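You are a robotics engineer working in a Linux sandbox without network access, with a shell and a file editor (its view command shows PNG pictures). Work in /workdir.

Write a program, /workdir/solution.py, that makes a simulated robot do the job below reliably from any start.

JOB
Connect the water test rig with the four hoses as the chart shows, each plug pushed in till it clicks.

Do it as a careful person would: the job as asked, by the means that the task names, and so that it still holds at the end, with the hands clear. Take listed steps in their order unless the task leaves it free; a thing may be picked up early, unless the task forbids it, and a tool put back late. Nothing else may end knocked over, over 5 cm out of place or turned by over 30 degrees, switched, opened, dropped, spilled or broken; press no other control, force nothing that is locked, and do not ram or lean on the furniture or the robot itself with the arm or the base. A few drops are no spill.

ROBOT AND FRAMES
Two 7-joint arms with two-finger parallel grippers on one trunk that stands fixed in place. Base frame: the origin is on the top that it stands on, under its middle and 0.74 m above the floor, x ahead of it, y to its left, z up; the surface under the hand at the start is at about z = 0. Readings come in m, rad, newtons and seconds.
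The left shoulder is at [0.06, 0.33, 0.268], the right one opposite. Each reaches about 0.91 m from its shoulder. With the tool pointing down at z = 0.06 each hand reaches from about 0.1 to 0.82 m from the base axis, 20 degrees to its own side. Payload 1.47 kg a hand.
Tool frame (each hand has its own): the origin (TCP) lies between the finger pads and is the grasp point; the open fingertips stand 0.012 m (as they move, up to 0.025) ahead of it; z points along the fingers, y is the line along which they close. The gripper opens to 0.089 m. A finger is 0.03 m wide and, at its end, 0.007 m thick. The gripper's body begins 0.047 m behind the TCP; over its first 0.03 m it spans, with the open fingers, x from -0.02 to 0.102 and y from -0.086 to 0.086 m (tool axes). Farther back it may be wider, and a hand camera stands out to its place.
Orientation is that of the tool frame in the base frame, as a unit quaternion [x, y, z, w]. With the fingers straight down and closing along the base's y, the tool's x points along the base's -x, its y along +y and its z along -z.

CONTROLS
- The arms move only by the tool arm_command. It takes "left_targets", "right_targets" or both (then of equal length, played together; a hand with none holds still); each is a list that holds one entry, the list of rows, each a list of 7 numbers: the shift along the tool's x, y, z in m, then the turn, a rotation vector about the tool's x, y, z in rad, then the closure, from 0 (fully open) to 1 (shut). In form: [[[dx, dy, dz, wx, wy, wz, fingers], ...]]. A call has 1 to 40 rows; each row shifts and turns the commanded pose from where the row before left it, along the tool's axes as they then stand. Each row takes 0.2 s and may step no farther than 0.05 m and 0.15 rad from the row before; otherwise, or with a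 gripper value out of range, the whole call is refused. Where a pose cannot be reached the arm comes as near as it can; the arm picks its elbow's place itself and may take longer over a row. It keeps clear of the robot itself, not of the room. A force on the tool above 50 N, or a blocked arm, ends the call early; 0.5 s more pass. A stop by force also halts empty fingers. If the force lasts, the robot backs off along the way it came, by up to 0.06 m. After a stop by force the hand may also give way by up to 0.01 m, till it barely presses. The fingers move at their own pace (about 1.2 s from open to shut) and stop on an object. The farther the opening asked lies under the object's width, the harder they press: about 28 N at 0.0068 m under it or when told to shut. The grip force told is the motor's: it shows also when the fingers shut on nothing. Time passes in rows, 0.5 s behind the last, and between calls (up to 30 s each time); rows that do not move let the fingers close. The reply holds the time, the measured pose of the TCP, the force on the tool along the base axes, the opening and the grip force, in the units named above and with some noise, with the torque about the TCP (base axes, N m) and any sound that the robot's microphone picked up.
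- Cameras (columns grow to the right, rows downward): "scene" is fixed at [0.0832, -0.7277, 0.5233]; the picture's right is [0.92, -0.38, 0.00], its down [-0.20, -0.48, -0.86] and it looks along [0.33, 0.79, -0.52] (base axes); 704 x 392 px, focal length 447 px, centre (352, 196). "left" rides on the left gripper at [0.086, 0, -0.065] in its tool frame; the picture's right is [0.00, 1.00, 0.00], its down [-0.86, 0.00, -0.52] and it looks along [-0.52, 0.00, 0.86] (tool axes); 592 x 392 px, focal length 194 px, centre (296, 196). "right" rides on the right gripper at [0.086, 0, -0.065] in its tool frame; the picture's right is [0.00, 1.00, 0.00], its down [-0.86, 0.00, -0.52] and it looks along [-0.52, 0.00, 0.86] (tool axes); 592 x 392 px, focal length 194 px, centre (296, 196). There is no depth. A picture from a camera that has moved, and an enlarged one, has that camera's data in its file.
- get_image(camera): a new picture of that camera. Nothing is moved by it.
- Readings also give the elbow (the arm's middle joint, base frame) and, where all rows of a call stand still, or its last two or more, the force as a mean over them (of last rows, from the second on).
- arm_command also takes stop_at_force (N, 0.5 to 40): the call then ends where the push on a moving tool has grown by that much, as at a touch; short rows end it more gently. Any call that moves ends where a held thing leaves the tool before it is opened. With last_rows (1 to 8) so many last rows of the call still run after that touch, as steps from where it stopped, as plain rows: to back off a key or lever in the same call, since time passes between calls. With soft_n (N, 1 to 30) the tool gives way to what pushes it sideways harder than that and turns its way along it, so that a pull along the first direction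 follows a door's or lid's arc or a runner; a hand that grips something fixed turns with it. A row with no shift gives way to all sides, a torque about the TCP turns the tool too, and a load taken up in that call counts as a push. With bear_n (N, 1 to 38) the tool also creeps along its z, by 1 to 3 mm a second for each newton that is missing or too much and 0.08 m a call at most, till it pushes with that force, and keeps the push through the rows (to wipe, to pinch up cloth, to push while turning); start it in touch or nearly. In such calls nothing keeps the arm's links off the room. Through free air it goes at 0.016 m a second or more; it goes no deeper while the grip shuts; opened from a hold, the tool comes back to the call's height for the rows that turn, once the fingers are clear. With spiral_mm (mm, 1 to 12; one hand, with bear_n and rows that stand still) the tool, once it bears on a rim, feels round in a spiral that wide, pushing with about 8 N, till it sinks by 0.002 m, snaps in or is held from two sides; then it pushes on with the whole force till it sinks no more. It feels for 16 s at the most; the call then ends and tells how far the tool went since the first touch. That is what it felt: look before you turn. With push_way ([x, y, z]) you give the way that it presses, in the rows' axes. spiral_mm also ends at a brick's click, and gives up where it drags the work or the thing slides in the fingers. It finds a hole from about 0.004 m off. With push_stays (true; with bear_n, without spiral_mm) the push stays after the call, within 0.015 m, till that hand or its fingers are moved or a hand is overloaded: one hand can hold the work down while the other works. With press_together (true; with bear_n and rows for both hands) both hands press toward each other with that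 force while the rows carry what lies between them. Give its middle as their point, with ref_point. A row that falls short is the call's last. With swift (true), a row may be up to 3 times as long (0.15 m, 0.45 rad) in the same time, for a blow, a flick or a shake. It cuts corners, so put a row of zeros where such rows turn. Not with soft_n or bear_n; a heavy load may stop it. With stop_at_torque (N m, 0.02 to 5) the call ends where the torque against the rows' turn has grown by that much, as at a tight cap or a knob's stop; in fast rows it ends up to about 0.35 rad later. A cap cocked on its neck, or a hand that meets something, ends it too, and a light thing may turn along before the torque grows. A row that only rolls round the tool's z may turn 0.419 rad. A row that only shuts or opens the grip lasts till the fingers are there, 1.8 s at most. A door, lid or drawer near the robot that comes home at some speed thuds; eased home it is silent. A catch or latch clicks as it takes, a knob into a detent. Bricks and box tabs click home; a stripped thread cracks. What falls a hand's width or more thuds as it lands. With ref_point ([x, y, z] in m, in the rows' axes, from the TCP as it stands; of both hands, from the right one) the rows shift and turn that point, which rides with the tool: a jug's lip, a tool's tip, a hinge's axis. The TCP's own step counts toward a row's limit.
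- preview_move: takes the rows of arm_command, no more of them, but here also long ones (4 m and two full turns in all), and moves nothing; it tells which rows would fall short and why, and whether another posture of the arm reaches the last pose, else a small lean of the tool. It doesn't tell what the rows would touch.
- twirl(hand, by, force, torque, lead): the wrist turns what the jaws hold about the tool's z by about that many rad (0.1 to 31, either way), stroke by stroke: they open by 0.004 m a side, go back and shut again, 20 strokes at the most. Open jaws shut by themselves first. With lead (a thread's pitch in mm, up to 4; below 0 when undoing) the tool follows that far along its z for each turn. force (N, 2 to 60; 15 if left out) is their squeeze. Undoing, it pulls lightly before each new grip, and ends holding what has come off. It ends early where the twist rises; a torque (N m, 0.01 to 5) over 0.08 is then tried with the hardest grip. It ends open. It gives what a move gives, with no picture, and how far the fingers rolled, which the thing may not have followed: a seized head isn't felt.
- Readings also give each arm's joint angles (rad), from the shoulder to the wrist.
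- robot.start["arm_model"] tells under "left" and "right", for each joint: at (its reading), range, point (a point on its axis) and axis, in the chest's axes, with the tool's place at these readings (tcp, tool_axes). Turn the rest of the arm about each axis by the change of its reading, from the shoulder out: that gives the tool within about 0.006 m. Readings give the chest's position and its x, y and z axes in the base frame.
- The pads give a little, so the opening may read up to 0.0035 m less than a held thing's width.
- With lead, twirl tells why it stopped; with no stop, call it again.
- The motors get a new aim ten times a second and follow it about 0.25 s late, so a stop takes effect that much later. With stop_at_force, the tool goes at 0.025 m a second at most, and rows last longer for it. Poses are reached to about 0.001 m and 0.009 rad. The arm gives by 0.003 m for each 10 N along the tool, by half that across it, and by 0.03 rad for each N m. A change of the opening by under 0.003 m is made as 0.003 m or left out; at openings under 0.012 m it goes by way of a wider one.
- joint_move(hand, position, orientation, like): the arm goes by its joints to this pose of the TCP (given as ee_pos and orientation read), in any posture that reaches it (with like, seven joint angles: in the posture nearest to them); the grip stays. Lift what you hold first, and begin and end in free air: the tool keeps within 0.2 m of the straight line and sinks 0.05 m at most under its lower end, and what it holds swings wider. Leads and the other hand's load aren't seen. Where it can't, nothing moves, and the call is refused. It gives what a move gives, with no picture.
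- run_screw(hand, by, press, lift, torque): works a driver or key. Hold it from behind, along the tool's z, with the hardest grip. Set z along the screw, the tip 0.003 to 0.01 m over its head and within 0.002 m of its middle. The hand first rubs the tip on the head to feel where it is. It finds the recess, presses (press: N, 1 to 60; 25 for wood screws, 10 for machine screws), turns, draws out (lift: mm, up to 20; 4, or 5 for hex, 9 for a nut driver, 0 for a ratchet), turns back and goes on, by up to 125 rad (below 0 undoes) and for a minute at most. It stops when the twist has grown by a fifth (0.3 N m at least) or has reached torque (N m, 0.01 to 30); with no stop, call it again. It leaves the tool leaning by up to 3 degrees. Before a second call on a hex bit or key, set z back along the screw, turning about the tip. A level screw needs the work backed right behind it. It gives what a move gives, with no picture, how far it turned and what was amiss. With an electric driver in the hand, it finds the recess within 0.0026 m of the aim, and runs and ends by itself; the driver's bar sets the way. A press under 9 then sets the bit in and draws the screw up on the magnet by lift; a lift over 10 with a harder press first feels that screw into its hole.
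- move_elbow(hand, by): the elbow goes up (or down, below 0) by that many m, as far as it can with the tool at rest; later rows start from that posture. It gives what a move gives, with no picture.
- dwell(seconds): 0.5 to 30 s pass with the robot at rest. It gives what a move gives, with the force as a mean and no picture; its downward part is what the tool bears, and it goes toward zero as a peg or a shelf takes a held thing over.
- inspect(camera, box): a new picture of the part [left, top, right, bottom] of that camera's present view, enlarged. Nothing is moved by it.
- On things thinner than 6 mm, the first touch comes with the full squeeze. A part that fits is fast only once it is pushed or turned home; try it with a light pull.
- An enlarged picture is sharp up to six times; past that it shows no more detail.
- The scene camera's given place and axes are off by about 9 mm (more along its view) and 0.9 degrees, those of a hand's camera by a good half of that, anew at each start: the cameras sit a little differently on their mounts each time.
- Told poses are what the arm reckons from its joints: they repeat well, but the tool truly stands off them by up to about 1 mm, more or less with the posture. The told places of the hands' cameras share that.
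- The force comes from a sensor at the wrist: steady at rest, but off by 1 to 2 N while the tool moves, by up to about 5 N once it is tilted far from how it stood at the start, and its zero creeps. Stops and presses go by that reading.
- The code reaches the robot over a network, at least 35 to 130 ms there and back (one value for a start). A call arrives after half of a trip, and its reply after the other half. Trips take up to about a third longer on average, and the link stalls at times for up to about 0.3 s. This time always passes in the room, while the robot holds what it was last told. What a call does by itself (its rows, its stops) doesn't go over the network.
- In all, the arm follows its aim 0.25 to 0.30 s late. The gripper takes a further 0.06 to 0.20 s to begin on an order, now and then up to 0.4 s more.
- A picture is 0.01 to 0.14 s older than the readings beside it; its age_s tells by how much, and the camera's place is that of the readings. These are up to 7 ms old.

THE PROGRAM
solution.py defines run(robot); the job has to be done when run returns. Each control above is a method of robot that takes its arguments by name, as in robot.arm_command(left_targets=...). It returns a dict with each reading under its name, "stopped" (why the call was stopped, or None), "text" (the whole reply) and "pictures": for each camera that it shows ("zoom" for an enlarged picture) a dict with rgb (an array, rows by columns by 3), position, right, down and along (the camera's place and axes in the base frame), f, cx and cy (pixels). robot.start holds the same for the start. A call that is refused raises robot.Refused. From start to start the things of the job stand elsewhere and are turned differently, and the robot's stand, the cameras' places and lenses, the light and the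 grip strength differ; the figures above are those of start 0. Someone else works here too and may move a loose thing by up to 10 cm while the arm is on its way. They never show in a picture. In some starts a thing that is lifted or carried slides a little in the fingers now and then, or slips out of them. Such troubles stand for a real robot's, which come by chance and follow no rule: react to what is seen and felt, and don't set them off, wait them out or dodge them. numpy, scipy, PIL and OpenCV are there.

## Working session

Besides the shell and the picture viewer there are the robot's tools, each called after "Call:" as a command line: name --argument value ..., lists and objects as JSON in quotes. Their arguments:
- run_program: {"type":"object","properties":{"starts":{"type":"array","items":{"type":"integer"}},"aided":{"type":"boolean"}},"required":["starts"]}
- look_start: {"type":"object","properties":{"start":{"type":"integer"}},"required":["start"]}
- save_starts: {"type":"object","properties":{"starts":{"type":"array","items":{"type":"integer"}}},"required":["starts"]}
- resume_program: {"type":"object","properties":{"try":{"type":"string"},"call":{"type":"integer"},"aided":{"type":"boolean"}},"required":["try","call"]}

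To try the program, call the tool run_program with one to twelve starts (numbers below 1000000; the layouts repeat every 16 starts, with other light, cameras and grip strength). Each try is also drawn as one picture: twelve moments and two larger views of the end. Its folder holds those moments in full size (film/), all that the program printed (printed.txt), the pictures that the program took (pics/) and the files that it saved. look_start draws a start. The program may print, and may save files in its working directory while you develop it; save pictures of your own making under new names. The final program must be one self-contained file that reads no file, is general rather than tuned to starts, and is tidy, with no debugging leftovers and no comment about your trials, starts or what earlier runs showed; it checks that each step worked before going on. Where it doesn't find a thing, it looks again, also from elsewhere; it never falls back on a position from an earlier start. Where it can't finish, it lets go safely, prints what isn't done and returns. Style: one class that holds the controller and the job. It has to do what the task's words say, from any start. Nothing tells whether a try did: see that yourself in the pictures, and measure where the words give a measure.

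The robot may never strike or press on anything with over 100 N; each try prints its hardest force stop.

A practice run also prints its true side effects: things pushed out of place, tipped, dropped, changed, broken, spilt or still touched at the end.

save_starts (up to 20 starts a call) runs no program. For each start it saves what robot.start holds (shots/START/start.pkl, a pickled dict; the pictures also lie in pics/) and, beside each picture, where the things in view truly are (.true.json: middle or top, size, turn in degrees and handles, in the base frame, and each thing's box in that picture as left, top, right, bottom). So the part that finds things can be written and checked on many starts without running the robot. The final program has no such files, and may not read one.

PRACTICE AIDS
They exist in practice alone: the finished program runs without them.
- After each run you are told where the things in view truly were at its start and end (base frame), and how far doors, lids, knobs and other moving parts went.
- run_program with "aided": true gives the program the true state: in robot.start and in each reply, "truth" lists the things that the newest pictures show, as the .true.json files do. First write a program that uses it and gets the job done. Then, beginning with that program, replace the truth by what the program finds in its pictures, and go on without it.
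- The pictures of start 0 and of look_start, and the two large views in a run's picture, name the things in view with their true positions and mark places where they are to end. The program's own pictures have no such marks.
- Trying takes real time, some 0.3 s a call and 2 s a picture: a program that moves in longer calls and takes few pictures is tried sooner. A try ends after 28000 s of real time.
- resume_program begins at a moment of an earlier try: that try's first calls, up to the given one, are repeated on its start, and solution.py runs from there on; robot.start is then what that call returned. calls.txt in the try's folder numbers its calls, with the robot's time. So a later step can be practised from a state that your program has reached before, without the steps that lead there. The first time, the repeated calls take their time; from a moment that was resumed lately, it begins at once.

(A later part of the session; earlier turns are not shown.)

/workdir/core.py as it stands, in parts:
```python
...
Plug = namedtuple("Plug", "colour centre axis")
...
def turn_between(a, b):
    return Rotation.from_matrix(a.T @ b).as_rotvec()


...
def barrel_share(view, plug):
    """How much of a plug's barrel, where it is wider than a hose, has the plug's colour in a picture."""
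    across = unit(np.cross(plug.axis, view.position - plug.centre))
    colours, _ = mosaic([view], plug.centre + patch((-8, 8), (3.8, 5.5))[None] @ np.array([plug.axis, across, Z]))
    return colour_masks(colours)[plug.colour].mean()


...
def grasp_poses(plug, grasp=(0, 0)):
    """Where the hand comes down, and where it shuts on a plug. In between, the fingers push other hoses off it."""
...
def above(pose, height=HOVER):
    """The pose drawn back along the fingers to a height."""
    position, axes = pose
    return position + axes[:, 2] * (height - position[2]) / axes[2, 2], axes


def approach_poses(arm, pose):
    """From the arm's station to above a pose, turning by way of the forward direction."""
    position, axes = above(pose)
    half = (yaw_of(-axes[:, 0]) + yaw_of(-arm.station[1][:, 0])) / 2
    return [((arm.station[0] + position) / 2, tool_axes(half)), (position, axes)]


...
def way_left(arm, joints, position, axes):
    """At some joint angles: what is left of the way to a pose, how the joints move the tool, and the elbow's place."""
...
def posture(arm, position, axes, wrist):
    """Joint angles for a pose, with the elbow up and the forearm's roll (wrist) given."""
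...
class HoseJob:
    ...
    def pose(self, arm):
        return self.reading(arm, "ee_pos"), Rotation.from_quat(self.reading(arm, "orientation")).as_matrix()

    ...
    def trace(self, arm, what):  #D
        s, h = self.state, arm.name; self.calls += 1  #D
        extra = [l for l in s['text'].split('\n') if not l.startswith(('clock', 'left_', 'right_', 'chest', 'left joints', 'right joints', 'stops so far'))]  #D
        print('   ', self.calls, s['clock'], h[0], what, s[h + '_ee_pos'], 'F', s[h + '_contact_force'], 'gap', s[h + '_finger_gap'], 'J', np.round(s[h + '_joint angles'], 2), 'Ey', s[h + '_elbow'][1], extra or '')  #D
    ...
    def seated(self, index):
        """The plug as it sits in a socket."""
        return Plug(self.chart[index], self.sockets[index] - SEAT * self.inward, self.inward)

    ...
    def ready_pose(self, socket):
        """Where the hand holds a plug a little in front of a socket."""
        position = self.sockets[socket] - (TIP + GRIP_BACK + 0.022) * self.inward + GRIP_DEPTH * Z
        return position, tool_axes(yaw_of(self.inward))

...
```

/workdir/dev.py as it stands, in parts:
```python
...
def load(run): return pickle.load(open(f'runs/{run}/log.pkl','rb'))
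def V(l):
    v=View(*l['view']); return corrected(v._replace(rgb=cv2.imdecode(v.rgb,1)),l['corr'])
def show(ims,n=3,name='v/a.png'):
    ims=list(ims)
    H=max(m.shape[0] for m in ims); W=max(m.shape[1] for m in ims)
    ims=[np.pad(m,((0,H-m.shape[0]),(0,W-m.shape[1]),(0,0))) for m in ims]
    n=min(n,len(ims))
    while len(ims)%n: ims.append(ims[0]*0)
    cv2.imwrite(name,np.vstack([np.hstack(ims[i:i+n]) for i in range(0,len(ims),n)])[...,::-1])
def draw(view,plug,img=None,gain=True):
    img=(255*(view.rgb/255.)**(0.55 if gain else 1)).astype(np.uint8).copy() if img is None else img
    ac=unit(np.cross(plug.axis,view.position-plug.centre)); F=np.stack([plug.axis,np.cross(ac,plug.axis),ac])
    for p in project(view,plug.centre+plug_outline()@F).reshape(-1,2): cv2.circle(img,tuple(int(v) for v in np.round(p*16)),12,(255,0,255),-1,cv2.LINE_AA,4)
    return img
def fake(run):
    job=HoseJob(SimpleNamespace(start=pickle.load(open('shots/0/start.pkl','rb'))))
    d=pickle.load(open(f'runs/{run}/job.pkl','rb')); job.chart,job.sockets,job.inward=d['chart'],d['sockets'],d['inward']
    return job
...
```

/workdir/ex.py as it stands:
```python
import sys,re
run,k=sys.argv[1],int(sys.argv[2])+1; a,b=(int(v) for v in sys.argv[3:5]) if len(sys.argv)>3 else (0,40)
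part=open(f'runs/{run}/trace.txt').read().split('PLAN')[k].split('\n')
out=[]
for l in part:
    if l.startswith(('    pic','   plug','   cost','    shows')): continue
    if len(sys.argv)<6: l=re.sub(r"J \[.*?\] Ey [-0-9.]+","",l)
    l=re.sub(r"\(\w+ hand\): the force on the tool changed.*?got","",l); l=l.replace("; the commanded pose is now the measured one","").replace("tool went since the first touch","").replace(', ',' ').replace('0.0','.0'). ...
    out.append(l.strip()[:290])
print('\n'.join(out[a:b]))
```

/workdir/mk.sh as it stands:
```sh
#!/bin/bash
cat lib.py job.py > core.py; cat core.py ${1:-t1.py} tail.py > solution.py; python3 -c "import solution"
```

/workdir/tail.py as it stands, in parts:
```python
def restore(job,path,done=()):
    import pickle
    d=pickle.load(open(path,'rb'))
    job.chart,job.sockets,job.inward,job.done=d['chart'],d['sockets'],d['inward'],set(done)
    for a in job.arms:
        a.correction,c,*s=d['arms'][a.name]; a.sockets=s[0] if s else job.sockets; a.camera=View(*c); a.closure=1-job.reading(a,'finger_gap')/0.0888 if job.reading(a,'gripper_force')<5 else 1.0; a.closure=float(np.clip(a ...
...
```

```bash
cd /workdir && python3 ex.py 032_start57 3 0 16 J | cut -c1-220; grep -l -E "leant|blocked|hardest press" runs/*/trace.txt; grep -h -E "leant|blocked" runs/*/trace.txt | cut -c1-330; cat runs/032_start57/printed.txt | head; ls runs/032_start57 runs/032_start57/film
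```

```text
blue [273 176 98] socket 0 lean-.30 L cost 12.6 call 203
204 262.8 r swing [.2996 -.3802 .3595] F [.1 -.1 -.3] gap .0884 J [ .52 -.47 -.66 2. -. 1.98 -2.57] Ey -.405
205 264.6 l move 1 [] err [ .1 .6 -.1] [.3257 .19 .3597] F [.0 -.1 .5] gap .0209 J [ 1.52 -.36 -.98 1.85 .01 1.95 -2.5 ] Ey .409
206 266.6 l swing [.1897 .1099 .1198] F [-.1 .1 .4] gap .0209 J [ 1.04 -.62 -. 2.92 -. .84 -1.51] Ey .4392
207 267.9 l swing [.1903 .1098 .1205] F [.1 .3 .4] gap .0209 J [ .61 -.68 .48 2.9 .37 .9 -1.79] Ey .3941
208 271.9 l move 10 [] err [ .2 .4 -.6] [.2494 .1627 .0894] F [-.4 -.1 -.2] gap .0209 J [ 1.48 -.83 -.74 3.04 -1.07 .92 .2 ] Ey .5211
table fit [ .6 -.2 1.4] yaw -.4 tilt -1.5 score .81
210 273.2 l move 2 [] err [-.3 -.1 -.6] [.2543 .1629 .0732] F [-.2 .3 .1] gap .0209 J [ 1.48 -.71 -.79 3.04 -1.13 .82 .24] Ey .4969
211 276.2 l move 12 [6] err [-.5 -.1 .6] [.2676 .1648 .0304] F [-.2 .0 .1] gap .0209 J [ 1.54 -.38 -.97 2.99 -1.35 .52 .4 ] Ey .413
212 277.0 l move 1 [6] err [ .4 -.4 -.7] [.2685 .1645 .0291] F [-.2 .1 .2] gap .0209 J [ 1.54 -.37 -.98 2.99 -1.36 .51 .4 ] Ey .4091
down [ .4 -.4 -.7]
213 278.1 l move 1 [] err [.1 .1 .1] [.2686 .1646 .0292] F [-.2 .2 .3] gap .0144 J [ 1.54 -.37 -.98 2.99 -1.36 .51 .39] Ey .4101
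214 286.1 l move 24 [7] err [ -42.3 -100.3 .9] [.2789 .1709 .0909] F [-.1 .1 -.2] gap .0144 J [ 1.44 -.87 -.94 2.99 -1.1 .89 -.54] Ey .5371 ['the left forearm leant on something up to 78 N' 'hardest press of base trunk o
215 288.2 l move 7 [15] err [-.4 .1 -.2] [.2495 .162 .0898] F [.0 .2 -.2] gap .0144 J [ 1.44 -.79 -.69 3.04 -1.02 .88 .16] Ey .512 ['hardest press of base trunk or arm so far: 78 N']
216 291.8 l move 13 [5] err [ .6 -.4 2.1] [.268 .1641 .0333] F [-.3 -.5 1.4] gap .0144 J [ 1.45 -.37 -.88 3. -1.32 .5 .36] Ey .409 ['hardest press of base trunk or arm so far: 78 N' "stopped in row 13 "]
blue hose: stopped in row 13 (left hand): the arm was blocked (forearm on something outside); looking again
runs/032_start57/trace.txt
    214 286.1 l move 24 [7] err [ -42.3 -100.3    0.9] [0.2789, 0.1709, 0.0909] F [-0.1, 0.1, -0.2] gap 0.0144 J [ 1.44 -0.87 -0.94  2.99 -1.1   0.89 -0.54] Ey 0.5371 ['the left forearm leant on something, up to 78 N', 'hardest press of base, trunk or arm so far: 78 N', 'stopped in row 13 (left hand): the arm was blocked (forear
blue hose: stopped in row 13 (left hand): the arm was blocked (forearm on something outside); the commanded pose is now the measured one; looking again
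runs/032_start57:
calls.txt
film
film.png
job.pkl
log.pkl
pics
printed.txt
solution.py
top00.jpg
top01.jpg
top02.jpg
top03.jpg
top04.jpg
top05.jpg
top06.jpg
top07.jpg
top08.jpg
top09.jpg
top10.jpg
top11.jpg
top12.jpg
top13.jpg
top14.jpg
top15.jpg
top16.jpg
top17.jpg
trace.txt

runs/032_start57/film:
00_0s.png
01_36s.png
02_77s.png
03_143s.png
04_209s.png
05_303s.png
06_424s.png
07_599s.png
08_788s.png
09_977s.png
10_1140s.png
11_1323s.png
```

View /workdir/runs/032_start57/film.png

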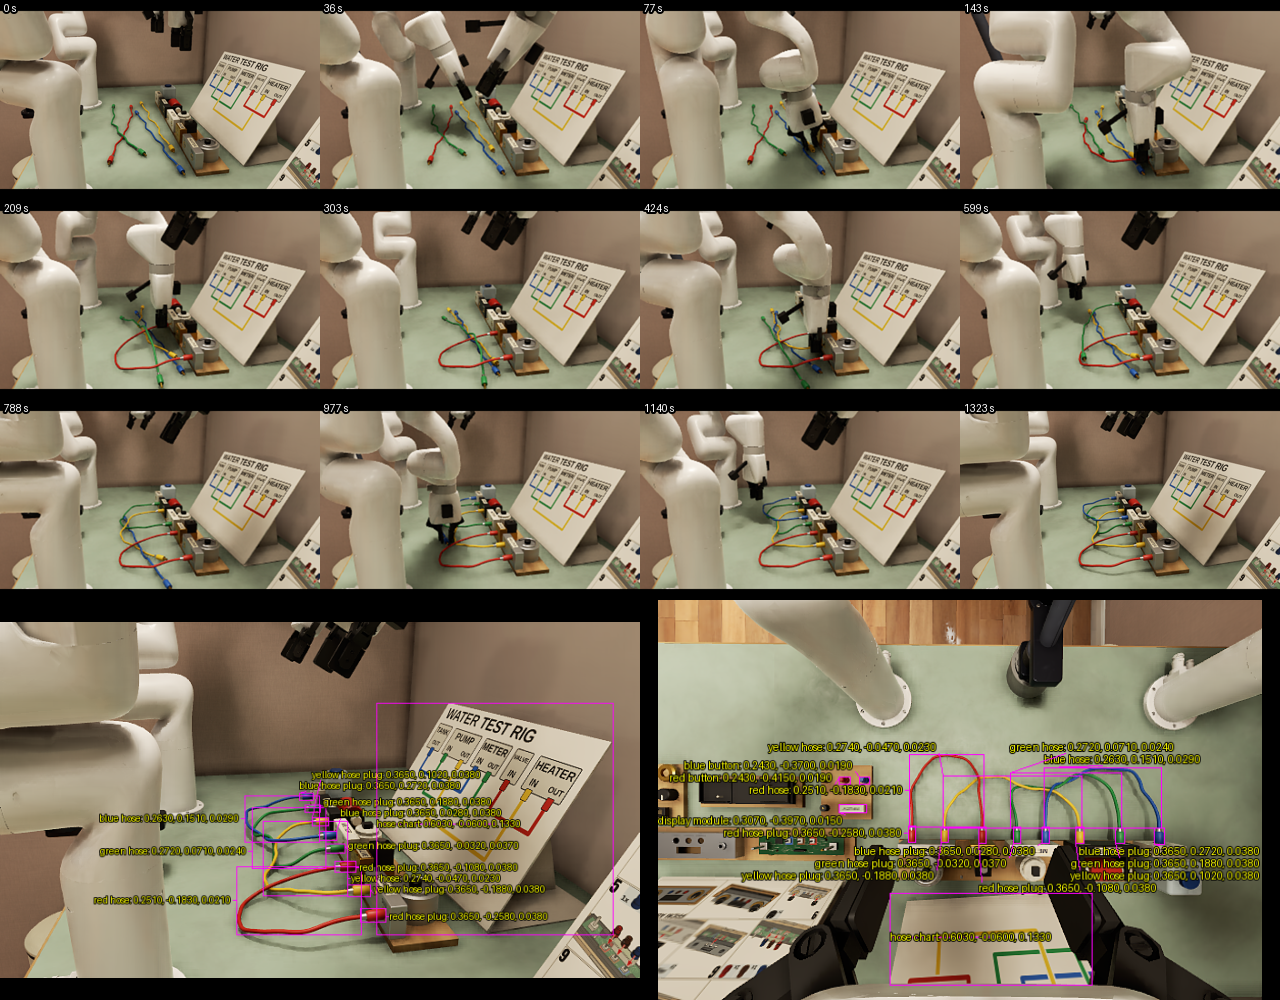

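```bash
cd /workdir && cat > d2.py <<'E'
import re,glob,sys
import numpy as np
for f in sorted(glob.glob('runs/0[23]*/trace.txt')):
    rows=[]
    plan=''
    best={}
    for l in open(f):
        if l.startswith('PLAN'): plan=l.strip()
        m=re.search(r'^\s+(\d+) \S+ (\w) (\w+).*J \[(.*?)\] Ey (\S+)',l)
        if m:
            e=abs(float(m[5]))
            if e>0.475 and e>best.get((plan,m[2]),(0,))[0]: best[plan,m[2]]=(e,m[1],m[3],m[4])
    for k,v in best.items(): print(f[5:16],k[0][5:60],k[1],*v)
E
python3 d2.py; cat > d3.py <<'E'
from dev import *
job=fake('032_start57'); arm=job.arms[0]
print(arm.limits.T)
plug=Plug('blue',np.array([.273,.176,.0075]),np.array([np.cos(1.71),np.sin(1.71),0]))
poses=grasp_poses(plug,(0,-.3)); ready=job.ready_pose(0); poses+=[above(poses[-1]),above(ready),ready]
for wrist in (0,0.4):
  joints, P = posture(arm, *arm.station, wrist), [arm.station] + approach_poses(arm, poses[0]) + poses
  print(joints)
  for (start, axes), (goal, goal_axes) in zip(P, P[1:]):
    rotation = turn_between(axes, goal_axes)
    count = int(max(np.linalg.norm(goal - start) / 0.015, np.linalg.norm(rotation) / 0.15)) + 1
    for share in np.arange(1, count + 1) / count:
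        error, jacobian, elbow = way_left(arm, joints, start + share * (goal - start), axes @ Rotation.from_rotvec(share * rotation).as_matrix())
        joints = joints + jacobian.T @ np.linalg.solve(jacobian @ jacobian.T + 1e-6 * np.eye(6), error)
    print(np.round(joints,2),elbow)
E
python3 d3.py
```

```text
032_start57 blue [273 176 98] socket 0  lean-0.30 L cost 12.6 call  l 0.5371 214 move  1.44 -0.87 -0.94  2.99 -1.1   0.89 -0.54
[[-3.0543 -2.0246 -3.0543 -0.0524 -3.0543 -1.6581 -3.0543]
 [ 3.0543  2.0595  3.0543  3.1591  3.0543  3.1067  3.0543]]
[ 1.0367 -0.6216  0.0001  2.9203  0.      0.8429 -1.5048]
[ 0.85 -0.6   0.04  2.96  0.03  0.78 -1.13] [-0.0191  0.4265  0.5383]
[ 0.63 -0.72  0.37  3.13 -0.04  0.55 -0.48] [-0.0687  0.4142  0.523 ]
[ 0.18 -0.32  0.66  3.11 -0.28  0.12 -0.32] [-0.0179  0.3297  0.5554]
[ 0.14 -0.33  0.7   3.11 -0.3   0.12 -0.31] [0.001  0.3081 0.559 ]
[ 0.64 -0.72  0.35  3.12 -0.06  0.56 -0.46] [-0.0633  0.3913  0.532 ]
[ 0.74 -0.54 -0.61  2.91 -0.45  0.74 -2.6 ] [-0.0124  0.4298  0.539 ]
[ 0.77 -0.39 -0.67  2.94 -0.46  0.57 -2.6 ] [0.0174 0.4139 0.5505]
[ 0.5872 -0.6869  0.5019  2.9055  0.4     0.9    -1.8099]
[ 0.41 -0.68  0.55  2.94  0.45  0.85 -1.44] [-0.0866  0.3714  0.5238]
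[ 0.35 -0.85  0.84  3.1   0.57  0.62 -0.86] [-0.1304  0.3637  0.4944]
[ 0.03 -0.38  1.1   3.1   0.51  0.13 -0.82] [-0.0553  0.301   0.541 ]
[-0.   -0.39  1.12  3.1   0.49  0.13 -0.81] [-0.0282  0.2853  0.5489]
[ 0.35 -0.85  0.85  3.1   0.57  0.63 -0.86] [-0.122   0.3469  0.503 ]
[ 0.23 -0.46 -0.02  2.92 -0.01  0.68 -2.91] [-0.0334  0.3509  0.5499]
[ 0.24 -0.33 -0.02  2.95 -0.01  0.52 -2.91] [0.0022 0.3447 0.5597]
```

```bash
cd /workdir && cat > d2.py <<'E'
import re,glob,sys
import numpy as np
np.set_printoptions(precision=2,suppress=True,linewidth=170)
R=[]
for f in sorted(glob.glob('runs/0[23]*/trace.txt')):
    plan=''; best={}
    for l in open(f):
        if l.startswith('PLAN'): plan=l.strip()
        m=re.search(r'^\s+(\d+) \S+ (\w) (\w+).*J \[(.*?)\] Ey (\S+)',l)
        if m:
            J=np.array(m[4].split(),float); e=abs(float(m[5])); R.append(np.r_[J,e,m[2]=='l'])
            if J[3]>2.995 and J[3]>best.get((plan,m[2]),(0,))[0]: best[plan,m[2]]=(J[3],e,m[1],J)
    for k,v in best.items(): print(f[5:16],k[0][5:50],k[1],*v)
R=np.array(R); print(R.min(0),R.max(0)); print(np.percentile(R,[0.1,1,99,99.9],axis=0))
print(np.sort(R[R[:,8]==1,7])[::-1][:400:10])
E
python3 d2.py
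```

```text
020_start32 yellow [294 -251 -95] socket 6  R cost 7.6 ca r 3.02 0.347 101 [ 0.49 -0.24 -0.16  3.02 -0.08  0.36 -1.08]
020_start32 blue [279 334 91] socket 0  L cost 8.9 call 2 l 3.12 0.362 221 [ 0.25 -0.38 -0.33  3.12 -0.31  0.4  -1.31]
020_start32 green [167 158 95] socket 1  L cost 11.0 call l 3.14 0.3671 318 [ 0.74 -0.44  0.49  3.14  0.48  0.44 -0.73]
020_start32 green [143 -143 -98] socket 4  R cost 0.0 cal r 3.13 0.3722 347 [ 0.84 -0.42  0.52  3.13  0.5   0.44 -0.59]
020_start33 red [242 -213 -91] socket 7  R cost 10.7 call r 3.12 0.366 122 [ 0.61 -0.39 -0.01  3.12 -0.01  0.41 -0.94]
020_start33 green [157 -149 -94] socket 4  R cost 0.0 cal r 3.13 0.3672 298 [ 0.77 -0.42  0.52  3.13  0.51  0.43 -0.74]
020_start34 green [113 106 107] socket 1  L cost 11.3 cal l 3.06 0.355 274 [ 0.98 -0.32  0.51  3.06  0.41  0.39 -0.22]
020_start34 green [199 -164 -84] socket 4 comb50 R cost 2 r 3.11 0.371 303 [ 0.82 -0.39  0.13  3.11  0.12  0.42 -0.84]
020_start35 blue [209 -95 -77] socket 3 comb-50 R cost 2. r 3.02 0.3419 320 [ 0.82 -0.25  0.1   3.02  0.07  0.37 -0.94]
025_start34 green [181 -152 -89] socket 4 comb20  R cost  r 3.1 0.3639 18 [ 0.86 -0.36  0.22  3.1   0.19  0.4  -0.71]
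026_start36 yellow [279 -279 -85] socket 6 comb-35  R cos r 3.11 0.3639 161 [ 0.32 -0.37 -0.31  3.11 -0.29  0.4  -1.37]
026_start36 green [195 -170 -91] socket 4   R cost 0.3 ca r 3.12 0.3519 438 [ 0.57 -0.44  0.53  3.12  0.5   0.46 -0.96]
026_start37 yellow [239 -208 -108] socket 6   R cost 7.5  r 3.11 0.3561 99 [ 0.58 -0.36  0.08  3.11  0.08  0.39 -0.68]
026_start37 green [112 -130 -103] socket 4   R cost 0.0 c r 3.12 0.382 443 [ 1.03 -0.41  0.47  3.12  0.44  0.43 -0.28]
026_start38 green [188 177 94] socket 1   L cost 11.0 cal l 3.16 0.3651 413 [ 0.65 -0.46  0.44  3.16  0.46  0.44 -0.86]
026_start38 green [140 -140 -97] socket 4   R cost 0.0 ca r 3.13 0.3728 455 [ 0.87 -0.42  0.51  3.13  0.49  0.44 -0.54]
026_start39 blue [275 230 87] socket 0   L cost 12.1 call l 3.06 0.352 298 [ 0.55 -0.29 -0.11  3.06 -0.07  0.37 -1.09]
026_start39 blue [237 -106 -91] socket 3 comb-50  R cost  r 3.01 0.3371 337 [ 0.72 -0.23  0.11  3.01  0.06  0.36 -0.79]
026_start39 green [179 -153 -89] socket 4   R cost 0.0 ca r 3.12 0.3689 541 [ 0.87 -0.38  0.2   3.12  0.21  0.39 -0.73]
026_start39 red [282 -260 -73] socket 7   R cost 12.8 cal r 3.08 0.362 581 [ 0.52 -0.32 -0.24  3.08 -0.2   0.39 -1.37]
026_start40 green [249 169 69] socket 1  lean0.07 L cost  l 3.11 0.4329 430 [ 0.58 -0.65 -0.58  3.11 -0.56  0.68 -2.59]
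026_start40 green [120 -83 -110] socket 4 comb-50  R cost r 3.12 0.383 467 [ 1.02 -0.42  0.53  3.12  0.51  0.44 -0.12]
026_start49 red [244 -212 -91] socket 7   R cost 10.6 cal r 3.11 0.366 177 [ 0.61 -0.39 -0.01  3.11 -0.01  0.41 -0.96]
026_start49 green [156 -150 -95] socket 4   R cost 0.0 ca r 3.14 0.372 386 [ 0.82 -0.43  0.46  3.14  0.47  0.43 -0.69]
028_start41 green [190 126 101] socket 1   L cost 11.4 ca l 3.02 0.336 756 [ 0.8  -0.25  0.29  3.02  0.19  0.37 -0.49]
028_start41 green [145 -144 -95] socket 4   R cost 0.0 ca r 3.14 0.375 820 [ 0.87 -0.43  0.47  3.14  0.48  0.43 -0.64]
028_start42 green [104 126 100] socket 1   L cost 20.7 ca l 3.12 0.3811 293 [ 1.06 -0.4   0.48  3.12  0.46  0.42 -0.31]
028_start42 red [169 -137 -93] socket 7   R cost 10.5 cal r 3.09 0.3578 378 [ 0.89 -0.33  0.27  3.09  0.23  0.38 -0.61]
028_start43 yellow [336 -236 -89] socket 6 comb20 lean0.2 r 3.04 0.374 96 [ 0.46 -0.52  0.03  3.04 -0.2   0.44 -0.93]
028_start44 red [305 -301 -81] socket 7   R cost 8.0 call r 3.04 0.3578 214 [ 0.4  -0.27 -0.32  3.04 -0.26  0.37 -1.4 ]
028_start44 blue [305 87 98] socket 0   L cost 8.6 call 2 l 3.0 0.369 306 [ 0.64 -0.31 -0.33  3.   -0.44  0.33 -2.42]
028_start44 green [201 -145 -88] [123 -95 -105] socket 4  r 3.05 0.347 555 [ 0.81 -0.28  0.18  3.05  0.14  0.38 -0.76]
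028_start45 yellow [337 -257 -87] socket 6  lean0.22 R co r 3.1 0.3698 98 [ 0.37 -0.51 -0.09  3.1  -0.26  0.35 -1.12]
028_start45 blue [268 185 90] socket 0   L cost 14.1 call l 3.0 0.3361 181 [ 0.64 -0.21 -0.    3.    0.    0.35 -0.91]
028_start45 green [166 -151 -92] socket 4   R cost 0.0 ca r 3.12 0.3619 324 [ 0.74 -0.41  0.51  3.12  0.48  0.44 -0.77]
028_start45 red [286 348 94] socket 5   L cost 37.2 call  l 3.09 0.3611 367 [ 0.22 -0.35 -0.37  3.09 -0.32  0.4  -1.33]
028_start47 blue [239 168 95] socket 0   L cost 8.1 call  l 3.03 0.3399 215 [ 0.68 -0.25  0.1   3.03  0.07  0.36 -0.77]
032_start52 yellow [278 -307 -102] socket 6   R cost 12.8 r 3.12 0.3572 100 [ 0.29 -0.37 -0.21  3.12 -0.2   0.39 -1.09]
032_start52 red [176 -230 -100] socket 7  lean-0.30 R cos r 3.11 0.3891 217 [ 0.64 -0.47 -0.16  3.11  0.16  0.74 -1.03]
032_start52 blue [292 249 73] socket 0   L cost 14.9 call l 3.03 0.359 237 [ 0.55 -0.3  -0.23  3.03 -0.17  0.41 -1.37]
032_start52 green [160 -149 -94] socket 4   R cost 0.0 ca r 3.12 0.362 474 [ 0.75 -0.41  0.53  3.12  0.5   0.43 -0.74]
032_start55 blue [279 258 88] socket 0   L cost 14.0 call l 3.08 0.3559 183 [ 0.47 -0.31 -0.15  3.08 -0.15  0.38 -1.13]
032_start55 green [175 -154 -91] socket 4   R cost 0.0 ca r 3.11 0.3552 308 [ 0.66 -0.41  0.56  3.11  0.52  0.43 -0.89]
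032_start55 red [314 -296 -55] [274 -238 -55] socket 7    r 3.08 0.3731 351 [ 0.64 -0.35 -0.29  3.08 -0.25  0.4  -1.58]
032_start57 blue [273 176 98] socket 0  lean-0.30 L cost  l 3.04 0.5211 208 [ 1.48 -0.83 -0.74  3.04 -1.07  0.92  0.2 ]
032_start57 yellow [338 -226 -77] socket 6  lean0.22 R co r 3.07 0.3879 231 [ 0.48 -0.57 -0.11  3.07 -0.22  0.43 -1.22]
032_start57 yellow [338 -238 -65] socket 6 comb20 lean0.2 r 3.1 0.4069 346 [ 0.54 -0.64 -0.2   3.1  -0.23  0.45 -1.46]
032_start57 green [144 -148 -97] socket 4   R cost 0.0 ca r 3.14 0.3781 438 [ 0.87 -0.44  0.48  3.14  0.49  0.44 -0.58]
032_start57 yellow [244 194 95] socket 2 comb-20  L cost  l 3.12 0.359 481 [ 0.59 -0.36  0.02  3.12  0.01  0.38 -0.86]
032_start58 red [201 -190 -91] socket 7  lean-0.07 R cost r 3.1 0.339 339 [ 0.38 -0.48  0.58  3.1   0.59  0.57 -1.18]
032_start58 green [161 154 83] socket 1   L cost 11.0 cal l 3.15 0.3751 462 [ 0.81 -0.45  0.45  3.15  0.47  0.44 -0.91]
032_start58 blue [106 26 140] socket 0   L cost 8.3 call  l 3.1 0.4291 635 [ 0.65 -0.59 -0.58  3.1  -0.6   0.59 -2.5 ]
032_start60 red [305 -296 -84] socket 7   R cost 9.0 call r 3.03 0.356 186 [ 0.42 -0.26 -0.31  3.03 -0.22  0.37 -1.35]
032_start60 green [166 104 100] socket 1   L cost 12.7 ca l 3.0 0.3319 379 [ 0.85 -0.23  0.36  3.    0.22  0.37 -0.39]
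032_start60 green [198 -143 -88] [121 -93 -105] socket 4  r 3.06 0.3489 419 [ 0.83 -0.29  0.18  3.06  0.16  0.37 -0.75]
032_start61 yellow [337 -258 -87] socket 6  lean0.22 R co r 3.1 0.382 96 [ 0.38 -0.62 -0.09  3.1  -0.24  0.46 -1.13]
032_start61 blue [240 162 92] socket 0   L cost 8.5 call  l 3.02 0.3369 289 [ 0.7  -0.24  0.11  3.02  0.07  0.36 -0.77]
032_start61 green [166 -153 -94] socket 4   R cost 0.0 ca r 3.13 0.3651 415 [ 0.75 -0.42  0.49  3.13  0.48  0.44 -0.78]
[-2.19 -1.24 -1.25  1.13 -3.08 -1.36 -2.99  0.05  0.  ] [1.91 0.67 2.42 3.16 0.65 1.99 3.08 0.54 1.  ]
[[-2.15 -1.2  -1.13  1.29 -3.02 -1.3  -2.95  0.05  0.  ]
 [-2.01 -1.02 -0.99  1.78 -2.68 -1.2  -2.8   0.08  0.  ]
 [ 1.52  0.55  2.28  3.09  0.38  1.98  1.67  0.44  1.  ]
 [ 1.79  0.66  2.41  3.14  0.61  1.99  2.78  0.45  1.  ]]
[0.54 0.44 0.44 0.44 0.44 0.44 0.44 0.44 0.44 0.44 0.44 0.44 0.44 0.44 0.44 0.44 0.44 0.44 0.44 0.44 0.44 0.44 0.44 0.44 0.44 0.44 0.44 0.44 0.44 0.44 0.44 0.44 0.44
 0.44 0.44 0.44 0.43 0.43 0.43 0.43]
```

```bash
cd /workdir && cat > d2.py <<'E'
import re,glob,sys,cv2
import numpy as np
R=[]
for f in sorted(glob.glob('runs/0[123]*/trace.txt')):
    for l in open(f):
        m=re.search(r'^\s+(\d+) \S+ (\w) (\w+).*J \[(.*?)\] Ey (\S+)',l)
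        if m:
            J=np.array(m[4].split(),float); e=abs(float(m[5])); 
            er=re.search(r'err \[(.*?)\]',l); bad='out of reach' in l or e>0.48 or (er and 'stopped' not in l and np.linalg.norm(np.array(er[1].split(),float))>8 and 'move 2 [10]' not in l)
            R.append(np.r_[J,e,bool(bad)])
R=np.array(R); ims=[]
for a,lo,hi in ((2,-1.5,2.6),(4,-3.1,1),(5,-1.5,1.5)):
    im=np.full((400,480,3),255,np.uint8)
    for v in np.arange(2.4,3.21,.1): y=int((3.2-v)*490); cv2.line(im,(0,y),(480,y),(220,)*3); cv2.putText(im,'%.1f'%v,(0,y+10),0,.4,0)
    for v in np.arange(np.ceil(lo*2)/2,hi,.5): x=int((v-lo)/(hi-lo)*480); cv2.line(im,(x,0),(x,400),(220,)*3); cv2.putText(im,'%.1f'%v,(x,385),0,.4,0)
    for r in R[np.argsort(R[:,8])]: cv2.circle(im,(int((r[a]-lo)/(hi-lo)*480),int((3.2-r[3])*490)),2 if r[8] else 1,(0,0,255) if r[8] else (0,120,0),-1)
    ims.append(im)
cv2.imwrite('v/a.png',np.hstack(ims))
E
python3 d2.py; grep -h "out of reach" runs/0[23]*/trace.txt | sed 's/.*J \[/[/' | cut -c1-330 | head -5
```

```text
[ 0.01 -0.53  0.85  2.83 -2.57 -0.77  2.04] Ey 0.291 ["left hand out of reach, approached as far as the arm can: row 10 (row 10: the arm would meet the robot's body; short by 0.005 m and 0.052 rad)"]
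[-1.25 -0.26  1.24  2.81 -2.57 -0.48  0.37] Ey -0.26 ["right hand out of reach, approached as far as the arm can: row 4 (row 4: the arm would meet the robot's body; short by 0.005 m and 0.017 rad)"]
[ 0.09 -0.57  0.89  2.82 -2.52 -0.81  2.15] Ey -0.302 ["right hand out of reach, approached as far as the arm can: row 9 (row 9: the arm would meet the robot's body; short by 0.007 m and 0.07 rad)"]
[ 0.07 -0.88  1.08  2.87 -2.17 -1.05  2.52] Ey -0.299 ["right hand out of reach, approached as far as the arm can: row 13 (row 13: the arm would meet the robot's body; short by 0.006 m and 0.07 rad)"]
[ 0.1  -0.76  1.4   2.93 -1.94 -0.81  2.76] Ey -0.2989 ["right hand out of reach, approached as far as the arm can: row 11 (row 11: the arm would meet the robot's body; short by 0.005 m and 0.0 rad)"]
```

View /workdir/v/a.png

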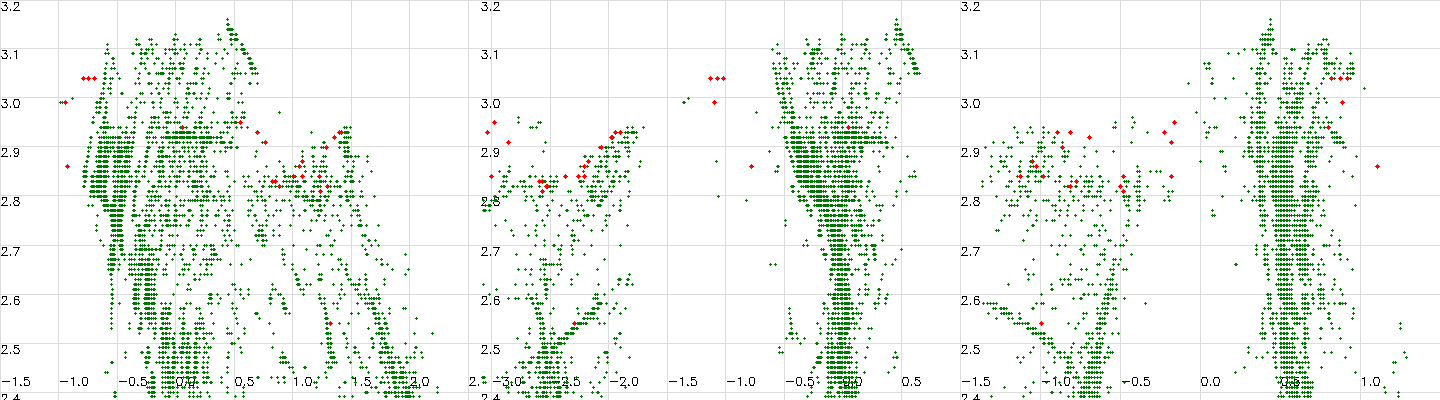

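```bash
cd /workdir && cat > t6.py <<'E'
def test(job,robot):
    restore(job,'/workdir/runs/032_start57/job.pkl',[5,7])
    arm=job.arms[0]
    plug=Plug('blue',np.array([.273,.176,.0075]),np.array([np.cos(1.71),np.sin(1.71),0]))
    for lean in (-.3,0):
        position,axes=job.pose(arm); rows=[]
        for goal,goal_axes in approach_poses(arm,grasp_poses(plug,(0,lean))[0]):
            shift, rotation = goal - position, turn_between(axes, goal_axes)
            count = int(max(np.linalg.norm(shift) / .04, np.linalg.norm(rotation) / .14)) + 1
            for _ in range(count):
                rows.append(np.r_[axes.T @ shift / count, rotation / count, arm.closure].tolist())
                axes = axes @ Rotation.from_rotvec(rotation / count).as_matrix()
            position = goal
        r=robot.preview_move(left_targets=[rows]); print({k:v for k,v in r.items() if k!='pictures'})
E
./mk.sh t6.py
```

```text
(no output)
```

Call:
resume_program --try "032_start57" --call 207

```text
start 57: the program ran to its end; ended at 268 s after 2 calls; force stops 0; side effects: none; picture: runs/033_start57/film.png
truly, at the start (base frame, m): blue hose middle [0.308, -0.046, 0.004]; blue hose plug middle [0.273, 0.176, 0.008], turned -169.0 degrees; blue hose plug middle [0.344, -0.268, 0.008], turned 14.0 degrees; green hose middle [0.19, 0.055, 0.006]; green hose plug middle [0.176, 0.277, 0.007], turned 178.0 degrees; green hose plug middle [0.253, -0.158, 0.007], turned -149.0 degrees; yellow hose middle [0.328, 0.072, 0.004]; yellow hose plug middle [0.308, 0.295, 0.008], turned -173.0 degrees; yellow hose plug middle [0.347, -0.152, 0.008], turned 10.0 degrees; red hose middle [0.216, 0.033, 0.004]; red hose plug middle [0.255, 0.253, 0.008], turned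 -4.0 degrees; red hose plug middle [0.159, -0.184, 0.008], turned -5.0 degrees; hose chart middle [0.603, -0.06, 0.133], turned -86.0 degrees; blue button middle [0.243, -0.37, 0.019], turned -90.0 degrees; display module middle [0.307, -0.397, 0.015], turned -90.0 degrees; red button middle [0.243, -0.415, 0.019], turned -90.0 degrees
truly, at the end (base frame, m): blue hose middle [0.308, -0.046, 0.004]; blue hose plug middle [0.272, 0.176, 0.008], turned -160.0 degrees; blue hose plug middle [0.343, -0.268, 0.008], turned -176.0 degrees; green hose middle [0.282, -0.089, 0.019]; green hose plug middle [0.216, 0.121, 0.008], turned -155.0 degrees; green hose plug middle [0.288, -0.309, 0.008], turned 175.0 degrees; yellow hose middle [0.287, 0.017, 0.006]; yellow hose plug middle [0.306, 0.237, 0.008], turned 166.0 degrees; yellow hose plug middle [0.341, -0.194, 0.008], turned -144.0 degrees; red hose middle [0.251, -0.184, 0.019]; red hose plug middle [0.365, -0.108, 0.037], turned 95.0 degrees; red hose plug middle [0.365, -0.258, 0.038], turned -115.0 degrees; display module middle [0.307, -0.397, 0.015], turned -90.0 degrees; blue button middle [0.243, -0.37, 0.019], turned -90.0 degrees; red button middle [0.243, -0.415, 0.019], turned -90.0 degrees; buzzer middle [0.307, -0.46, 0.014], turned -90.0 degrees
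```

```bash
cd /workdir && cat runs/033_start57/trace.txt | cut -c1-900; python3 ex.py 032_start57 4 5 70 | cut -c1-170 | awk 'NR<22 || NR>52'
```

```text
{'stopped': None, 'text': 'every row is in reach', 'every row is in reach': ''}
{'stopped': None, 'text': 'every row is in reach', 'every row is in reach': ''}
table fit [-.9 1. 2.9] yaw -1.1 tilt 2.0 score .83
233 320.6 r move 2 [] err [-.3 .2 -.5] [.3211 -.2184 .0724] F [.0 .3 -.3] gap .0203 ['hardest press of base trunk or arm so far: 78 N']
234 323.8 r move 12 [6] err [.2 .9 5.1] [.3312 -.2157 .034] F [-.3 .6 2.3] gap .0203 ['hardest press of base trunk or arm so far: 78 N' "stopped in row 12 "]
235 324.9 r move 3 [6] err [-.1 .8 5.2] [.3309 -.2158 .0341] F [.3 .2 2.0] gap .0203 ['hardest press of base trunk or arm so far: 78 N' "stopped in row 3 "]
down [-.1 .8 5.2]
236 326.4 r move 1 [] err [-.7 -.3 -.4] [.3302 -.2161 .0337] F [-.3 .3 .2] gap .014 ['hardest press of base trunk or arm so far: 78 N']
237 333.5 r move 20 [7] err [ . -.5 .5] [.3218 -.1887 .0905] F [.3 .9 -.6] gap .0137 ['hardest press of base trunk or arm so far: 78 N']
238 335.7 r move 8 [15] err [-.5 -. . ] [.3213 -.1882 .0561] F [.2 .0 -.3] gap .0137 ['hardest press of base trunk or arm so far: 78 N']
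hand fit [-11. .3 26.2] tilt -7.7 score .68 mouth [.3 . ]
240 337.4 r move 4 [10] err [ .7 .2 -.7] [.3326 -.1877 .0618] F [.2 .1 -.5] gap .0137 ['hardest press of base trunk or arm so far: 78 N']
241 338.4 r move 2 [10] err [-.3 .4 .2] [.3396 -.1875 .0627] F [.1 .5 -.3] gap .0137 ['hardest press of base trunk or arm so far: 78 N']
242 339.3 r move 2 [] err [-.4 -.4 . ] [.3417 -.1879 .0627] F [.1 .7 -.4] gap .0137 ['hardest press of base trunk or arm so far: 78 N']
243 340.3 r move 2 [] err [-.1 -.3 -.2] [.3441 -.1882 .0625] F [.1 .8 -.5] gap .0137 ['hardest press of base trunk or arm so far: 78 N']
244 341.3 r move 2 [] err [-.8 .3 .1] [.3458 -.1879 .0625] F [-3.2 .3 1.6] gap .0137 ['hardest press of base trunk or arm so far: 78 N']
245 342.1 r move 1 [] err [-1.3 . -.5] [.3463 -.1879 .0626] F [-5.1 .6 .8] gap .0137 ['hardest press of base trunk or arm so far: 78 N']
246 342.9 r move 1 [] err [-.8 -.2 -.3] [.3465 -.1881 .0626] F [-5.6 .7 .8] gap .0137 ['hardest press of base trunk or arm so far: 78 N']
247 343.7 r move 1 [] err [-.7 -. -.3] [.3468 -.1881 .0626] F [-7.2 1.2 1.6] gap .0137 ['hardest press of base trunk or arm so far: 78 N']
first 2.9
248 350.7 r move 2 [10] err [10. 2.7 8. ] [.3568 -.1854 .0706] F [.1 .5 -.2] gap .0 ['the right : [.0098 .0028 .008]' 'hardest press of base trunk or arm so far: 78 N' 's
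NOTE spiral [12.9 2.5 8.1]
249 351.7 r move 2 [] err [-.2 -.3 -.4] [.3591 -.1857 .0702] F [-.1 .3 -.4] gap .0 ['hardest press of base trunk or arm so far: 78 N']
276 380.6 r move 1 [] err [-.3 -.7 . ] [.3596 -.184 .0749] F [.0 .3 -.3] gap .0 ['hardest press of base trunk or arm so far: 78 N']
277 381.4 r move 1 [] err [.1 .1 .1] [.3587 -.1839 .075] F [-.1 .4 -.4] gap .0 ['hardest press of base trunk or arm so far: 78 N']
278 382.2 r move 1 [] err [.1 .5 . ] [.3577 -.1834 .075] F [.1 .5 -.3] gap .0 ['hardest press of base trunk or arm so far: 78 N']
279 382.9 r move 1 [] err [-.2 .1 -.2] [.3565 -.1833 .0748] F [.0 .2 -.4] gap .0 ['hardest press of base trunk or arm so far: 78 N']
280 383.7 r move 1 [] err [-.3 -.8 -.1] [.3552 -.1841 .0747] F [-.1 .4 -.1] gap .0 ['hardest press of base trunk or arm so far: 78 N']
281 384.5 r move 1 [] err [.2 .2 .2] [.3543 -.1839 .075] F [-.1 .5 -.2] gap .0 ['hardest press of base trunk or arm so far: 78 N']
282 387.3 r move 11 [30] err [ .1 . -.5] [.3344 -.1839 .0745] F [.1 .4 -.3] gap .0 ['hardest press of base trunk or arm so far: 78 N']
283 389.1 r move 6 [15] err [.5 .7 2.3] [.3223 -.1875 .0584] F [1.0 1.0 2.9] gap .0 ['hardest press of base trunk or arm so far: 78 N']
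yellow hose: the fingers do not hold what they should; looking again
284 390.5 r move 1 [] err [-.3 -.3 -1.9] [.322 -.1878 .0565] F [.1 .4 -.5] gap .0248 ['hardest press of base trunk or arm so far: 78 N']
285 400.1 r move 12 [5] err [-.5 -.7 -.1] [.1895 -.1107 .1199] F [.1 .3 -.3] gap .0248 ['hardest press of base trunk or arm so far: 78 N']
286 402.0 l swing [.3262 .1898 .36] F [.2 -.1 .5] gap .0884 ['hardest press of base trunk or arm so far: 78 N']
290 404.2 r swing [.3258 -.1898 .3603] F [.3 .0 -.1] gap .0248 ['hardest press of base trunk or arm so far: 78 N']
```

```bash
cd /workdir && grep -E "hand fit" runs/032_start58/trace.txt | head -6; cat > d1.py <<'E'
from dev import *
L=load(sys.argv[1]); tags=sys.argv[2].split(','); ks=[int(k)+1 for k in sys.argv[3].split(',')]
ims=[]
for i,l in enumerate(L):
    if l['tag'] in tags and l['survey'] in ks:
        v=V(l); im=draw(v,Plug(*l['fit'])) if 'fit' in l else v.rgb; im=cv2.resize(im,None,fx=.6,fy=.6,interpolation=cv2.INTER_AREA); cv2.putText(im,str(l['survey']-1),(3,20),0,.7,(255,255,255),2); ims.append(im)
show(ims,4)
E
python3 d1.py 032_start58 locate,sight 1,3,4,6,7,9
```

```text
   hand fit [-11.8   0.   23.3] tilt -2.0 score 0.64 mouth [ 0.  -0.3] 
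   hand fit [-8.9 -0.2 22.8] tilt 2.2 score 0.72 mouth None 
   hand fit [-12.4  -0.   19.8] tilt -2.4 score 0.68 mouth [-0.4  0.4] 
   hand fit [-11.6  -0.2  23.1] tilt -0.1 score 0.76 mouth None 
   hand fit [-12.3  -0.2  24.4] tilt -3.3 score 0.80 mouth None 
   hand fit [-12.   -0.1  23.7] tilt -0.9 score 0.75 mouth [ 0.1 -0.5] 
```

View /workdir/v/a.png

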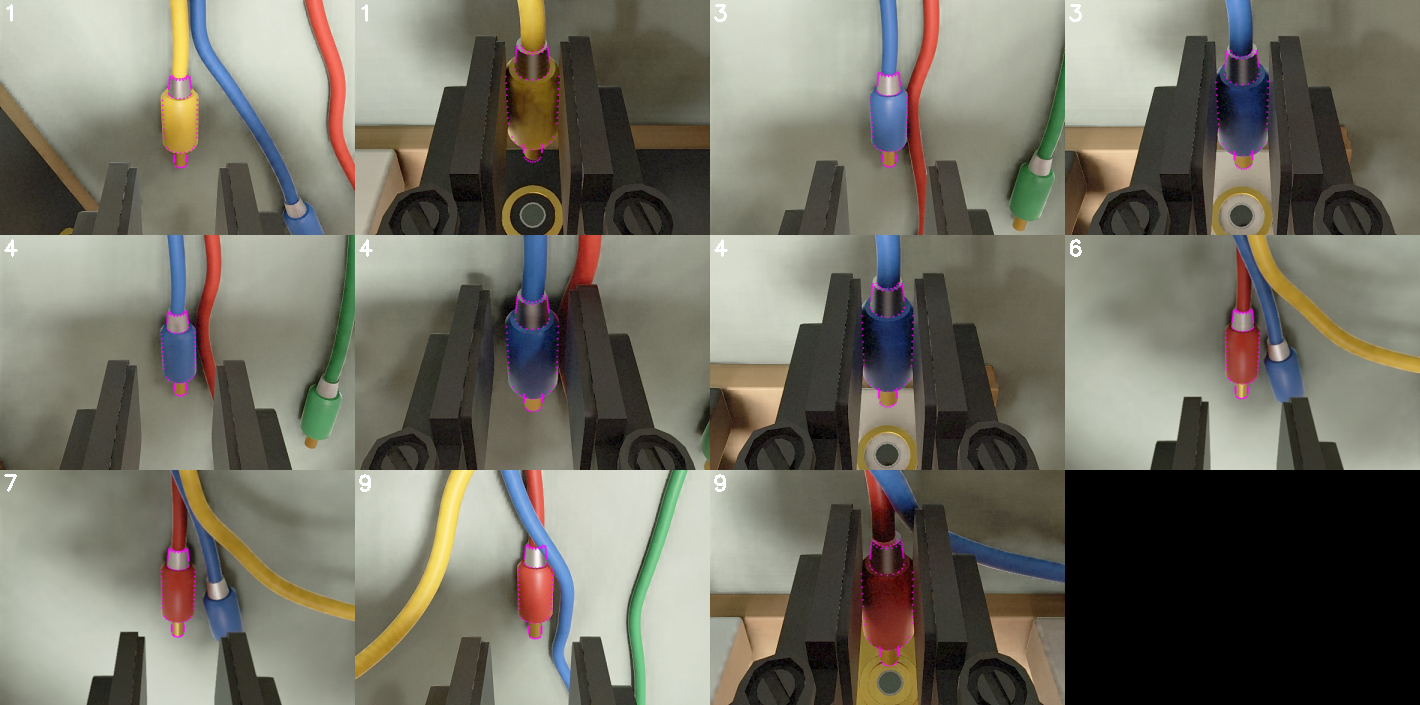

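```bash
cd /workdir && cat > d4.py <<'E'
from dev import *
for run in sys.argv[1:]:
    run=os.path.basename(run); L=load(run); job=fake(run); lo=[];hi=[]
    for k in sorted({l['survey'] for l in L if l['tag']=='survey'}):
        S=[l for l in L if l['tag']=='survey' and l['survey']==k]; views=[V(l) for l in S]
        for i in range(8):
            s=max(barrel_share(v,job.seated(i)) for v in views)
            (hi if i in S[0]['done'] else lo).append((round(float(s),2),k,i))
    print(run,sorted(lo)[-3:],sorted(hi)[:2])
E
python3 d4.py runs/032* runs/028*
```

```text
032_start52 [(0.07, 2, 2), (0.17, 0, 2), (0.17, 1, 2)] [(0.92, 13, 3), (1.0, 1, 6)]
032_start55 [(0.07, 0, 6), (0.25, 1, 2), (0.26, 0, 2)] [(1.0, 1, 6), (1.0, 2, 2)]
032_start56 [(0.01, 0, 6), (0.12, 1, 2), (0.14, 0, 2)] [(0.89, 9, 0), (0.96, 7, 0)]
032_start57 [(0.19, 3, 6), (0.21, 7, 6), (1.0, 5, 6)] [(1.0, 2, 7), (1.0, 3, 5)]
032_start58 [(0.29, 11, 3), (0.29, 13, 3), (0.33, 14, 3)] [(1.0, 1, 6), (1.0, 2, 6)]
032_start60 [(0.08, 0, 6), (0.12, 1, 2), (0.17, 0, 2)] [(1.0, 1, 6), (1.0, 2, 2)]
032_start61 [(0.0, 8, 4), (0.07, 0, 2), (0.08, 1, 2)] [(1.0, 1, 6), (1.0, 2, 2)]
028_start41 [(0.17, 2, 2), (0.17, 4, 2), (0.17, 5, 2)] [(1.0, 2, 6), (1.0, 3, 6)]
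028_start42 [(0.0, 25, 4), (0.0, 26, 4), (0.06, 1, 2)] [(0.99, 15, 0), (1.0, 1, 6)]
028_start43 [(0.03, 0, 6), (0.12, 1, 2), (0.19, 0, 2)] [(1.0, 1, 6), (1.0, 2, 2)]
028_start44 [(0.17, 1, 2), (0.17, 2, 2), (0.21, 0, 2)] [(1.0, 2, 6), (1.0, 3, 2)]
028_start45 [(0.0, 19, 7), (0.12, 0, 2), (0.12, 1, 2)] [(1.0, 1, 6), (1.0, 2, 2)]
028_start46 [(0.15, 7, 2), (0.17, 8, 2), (0.17, 9, 2)] [(1.0, 1, 7), (1.0, 2, 5)]
028_start47 [(0.04, 0, 6), (0.17, 1, 2), (0.21, 0, 2)] [(1.0, 1, 6), (1.0, 2, 2)]
```

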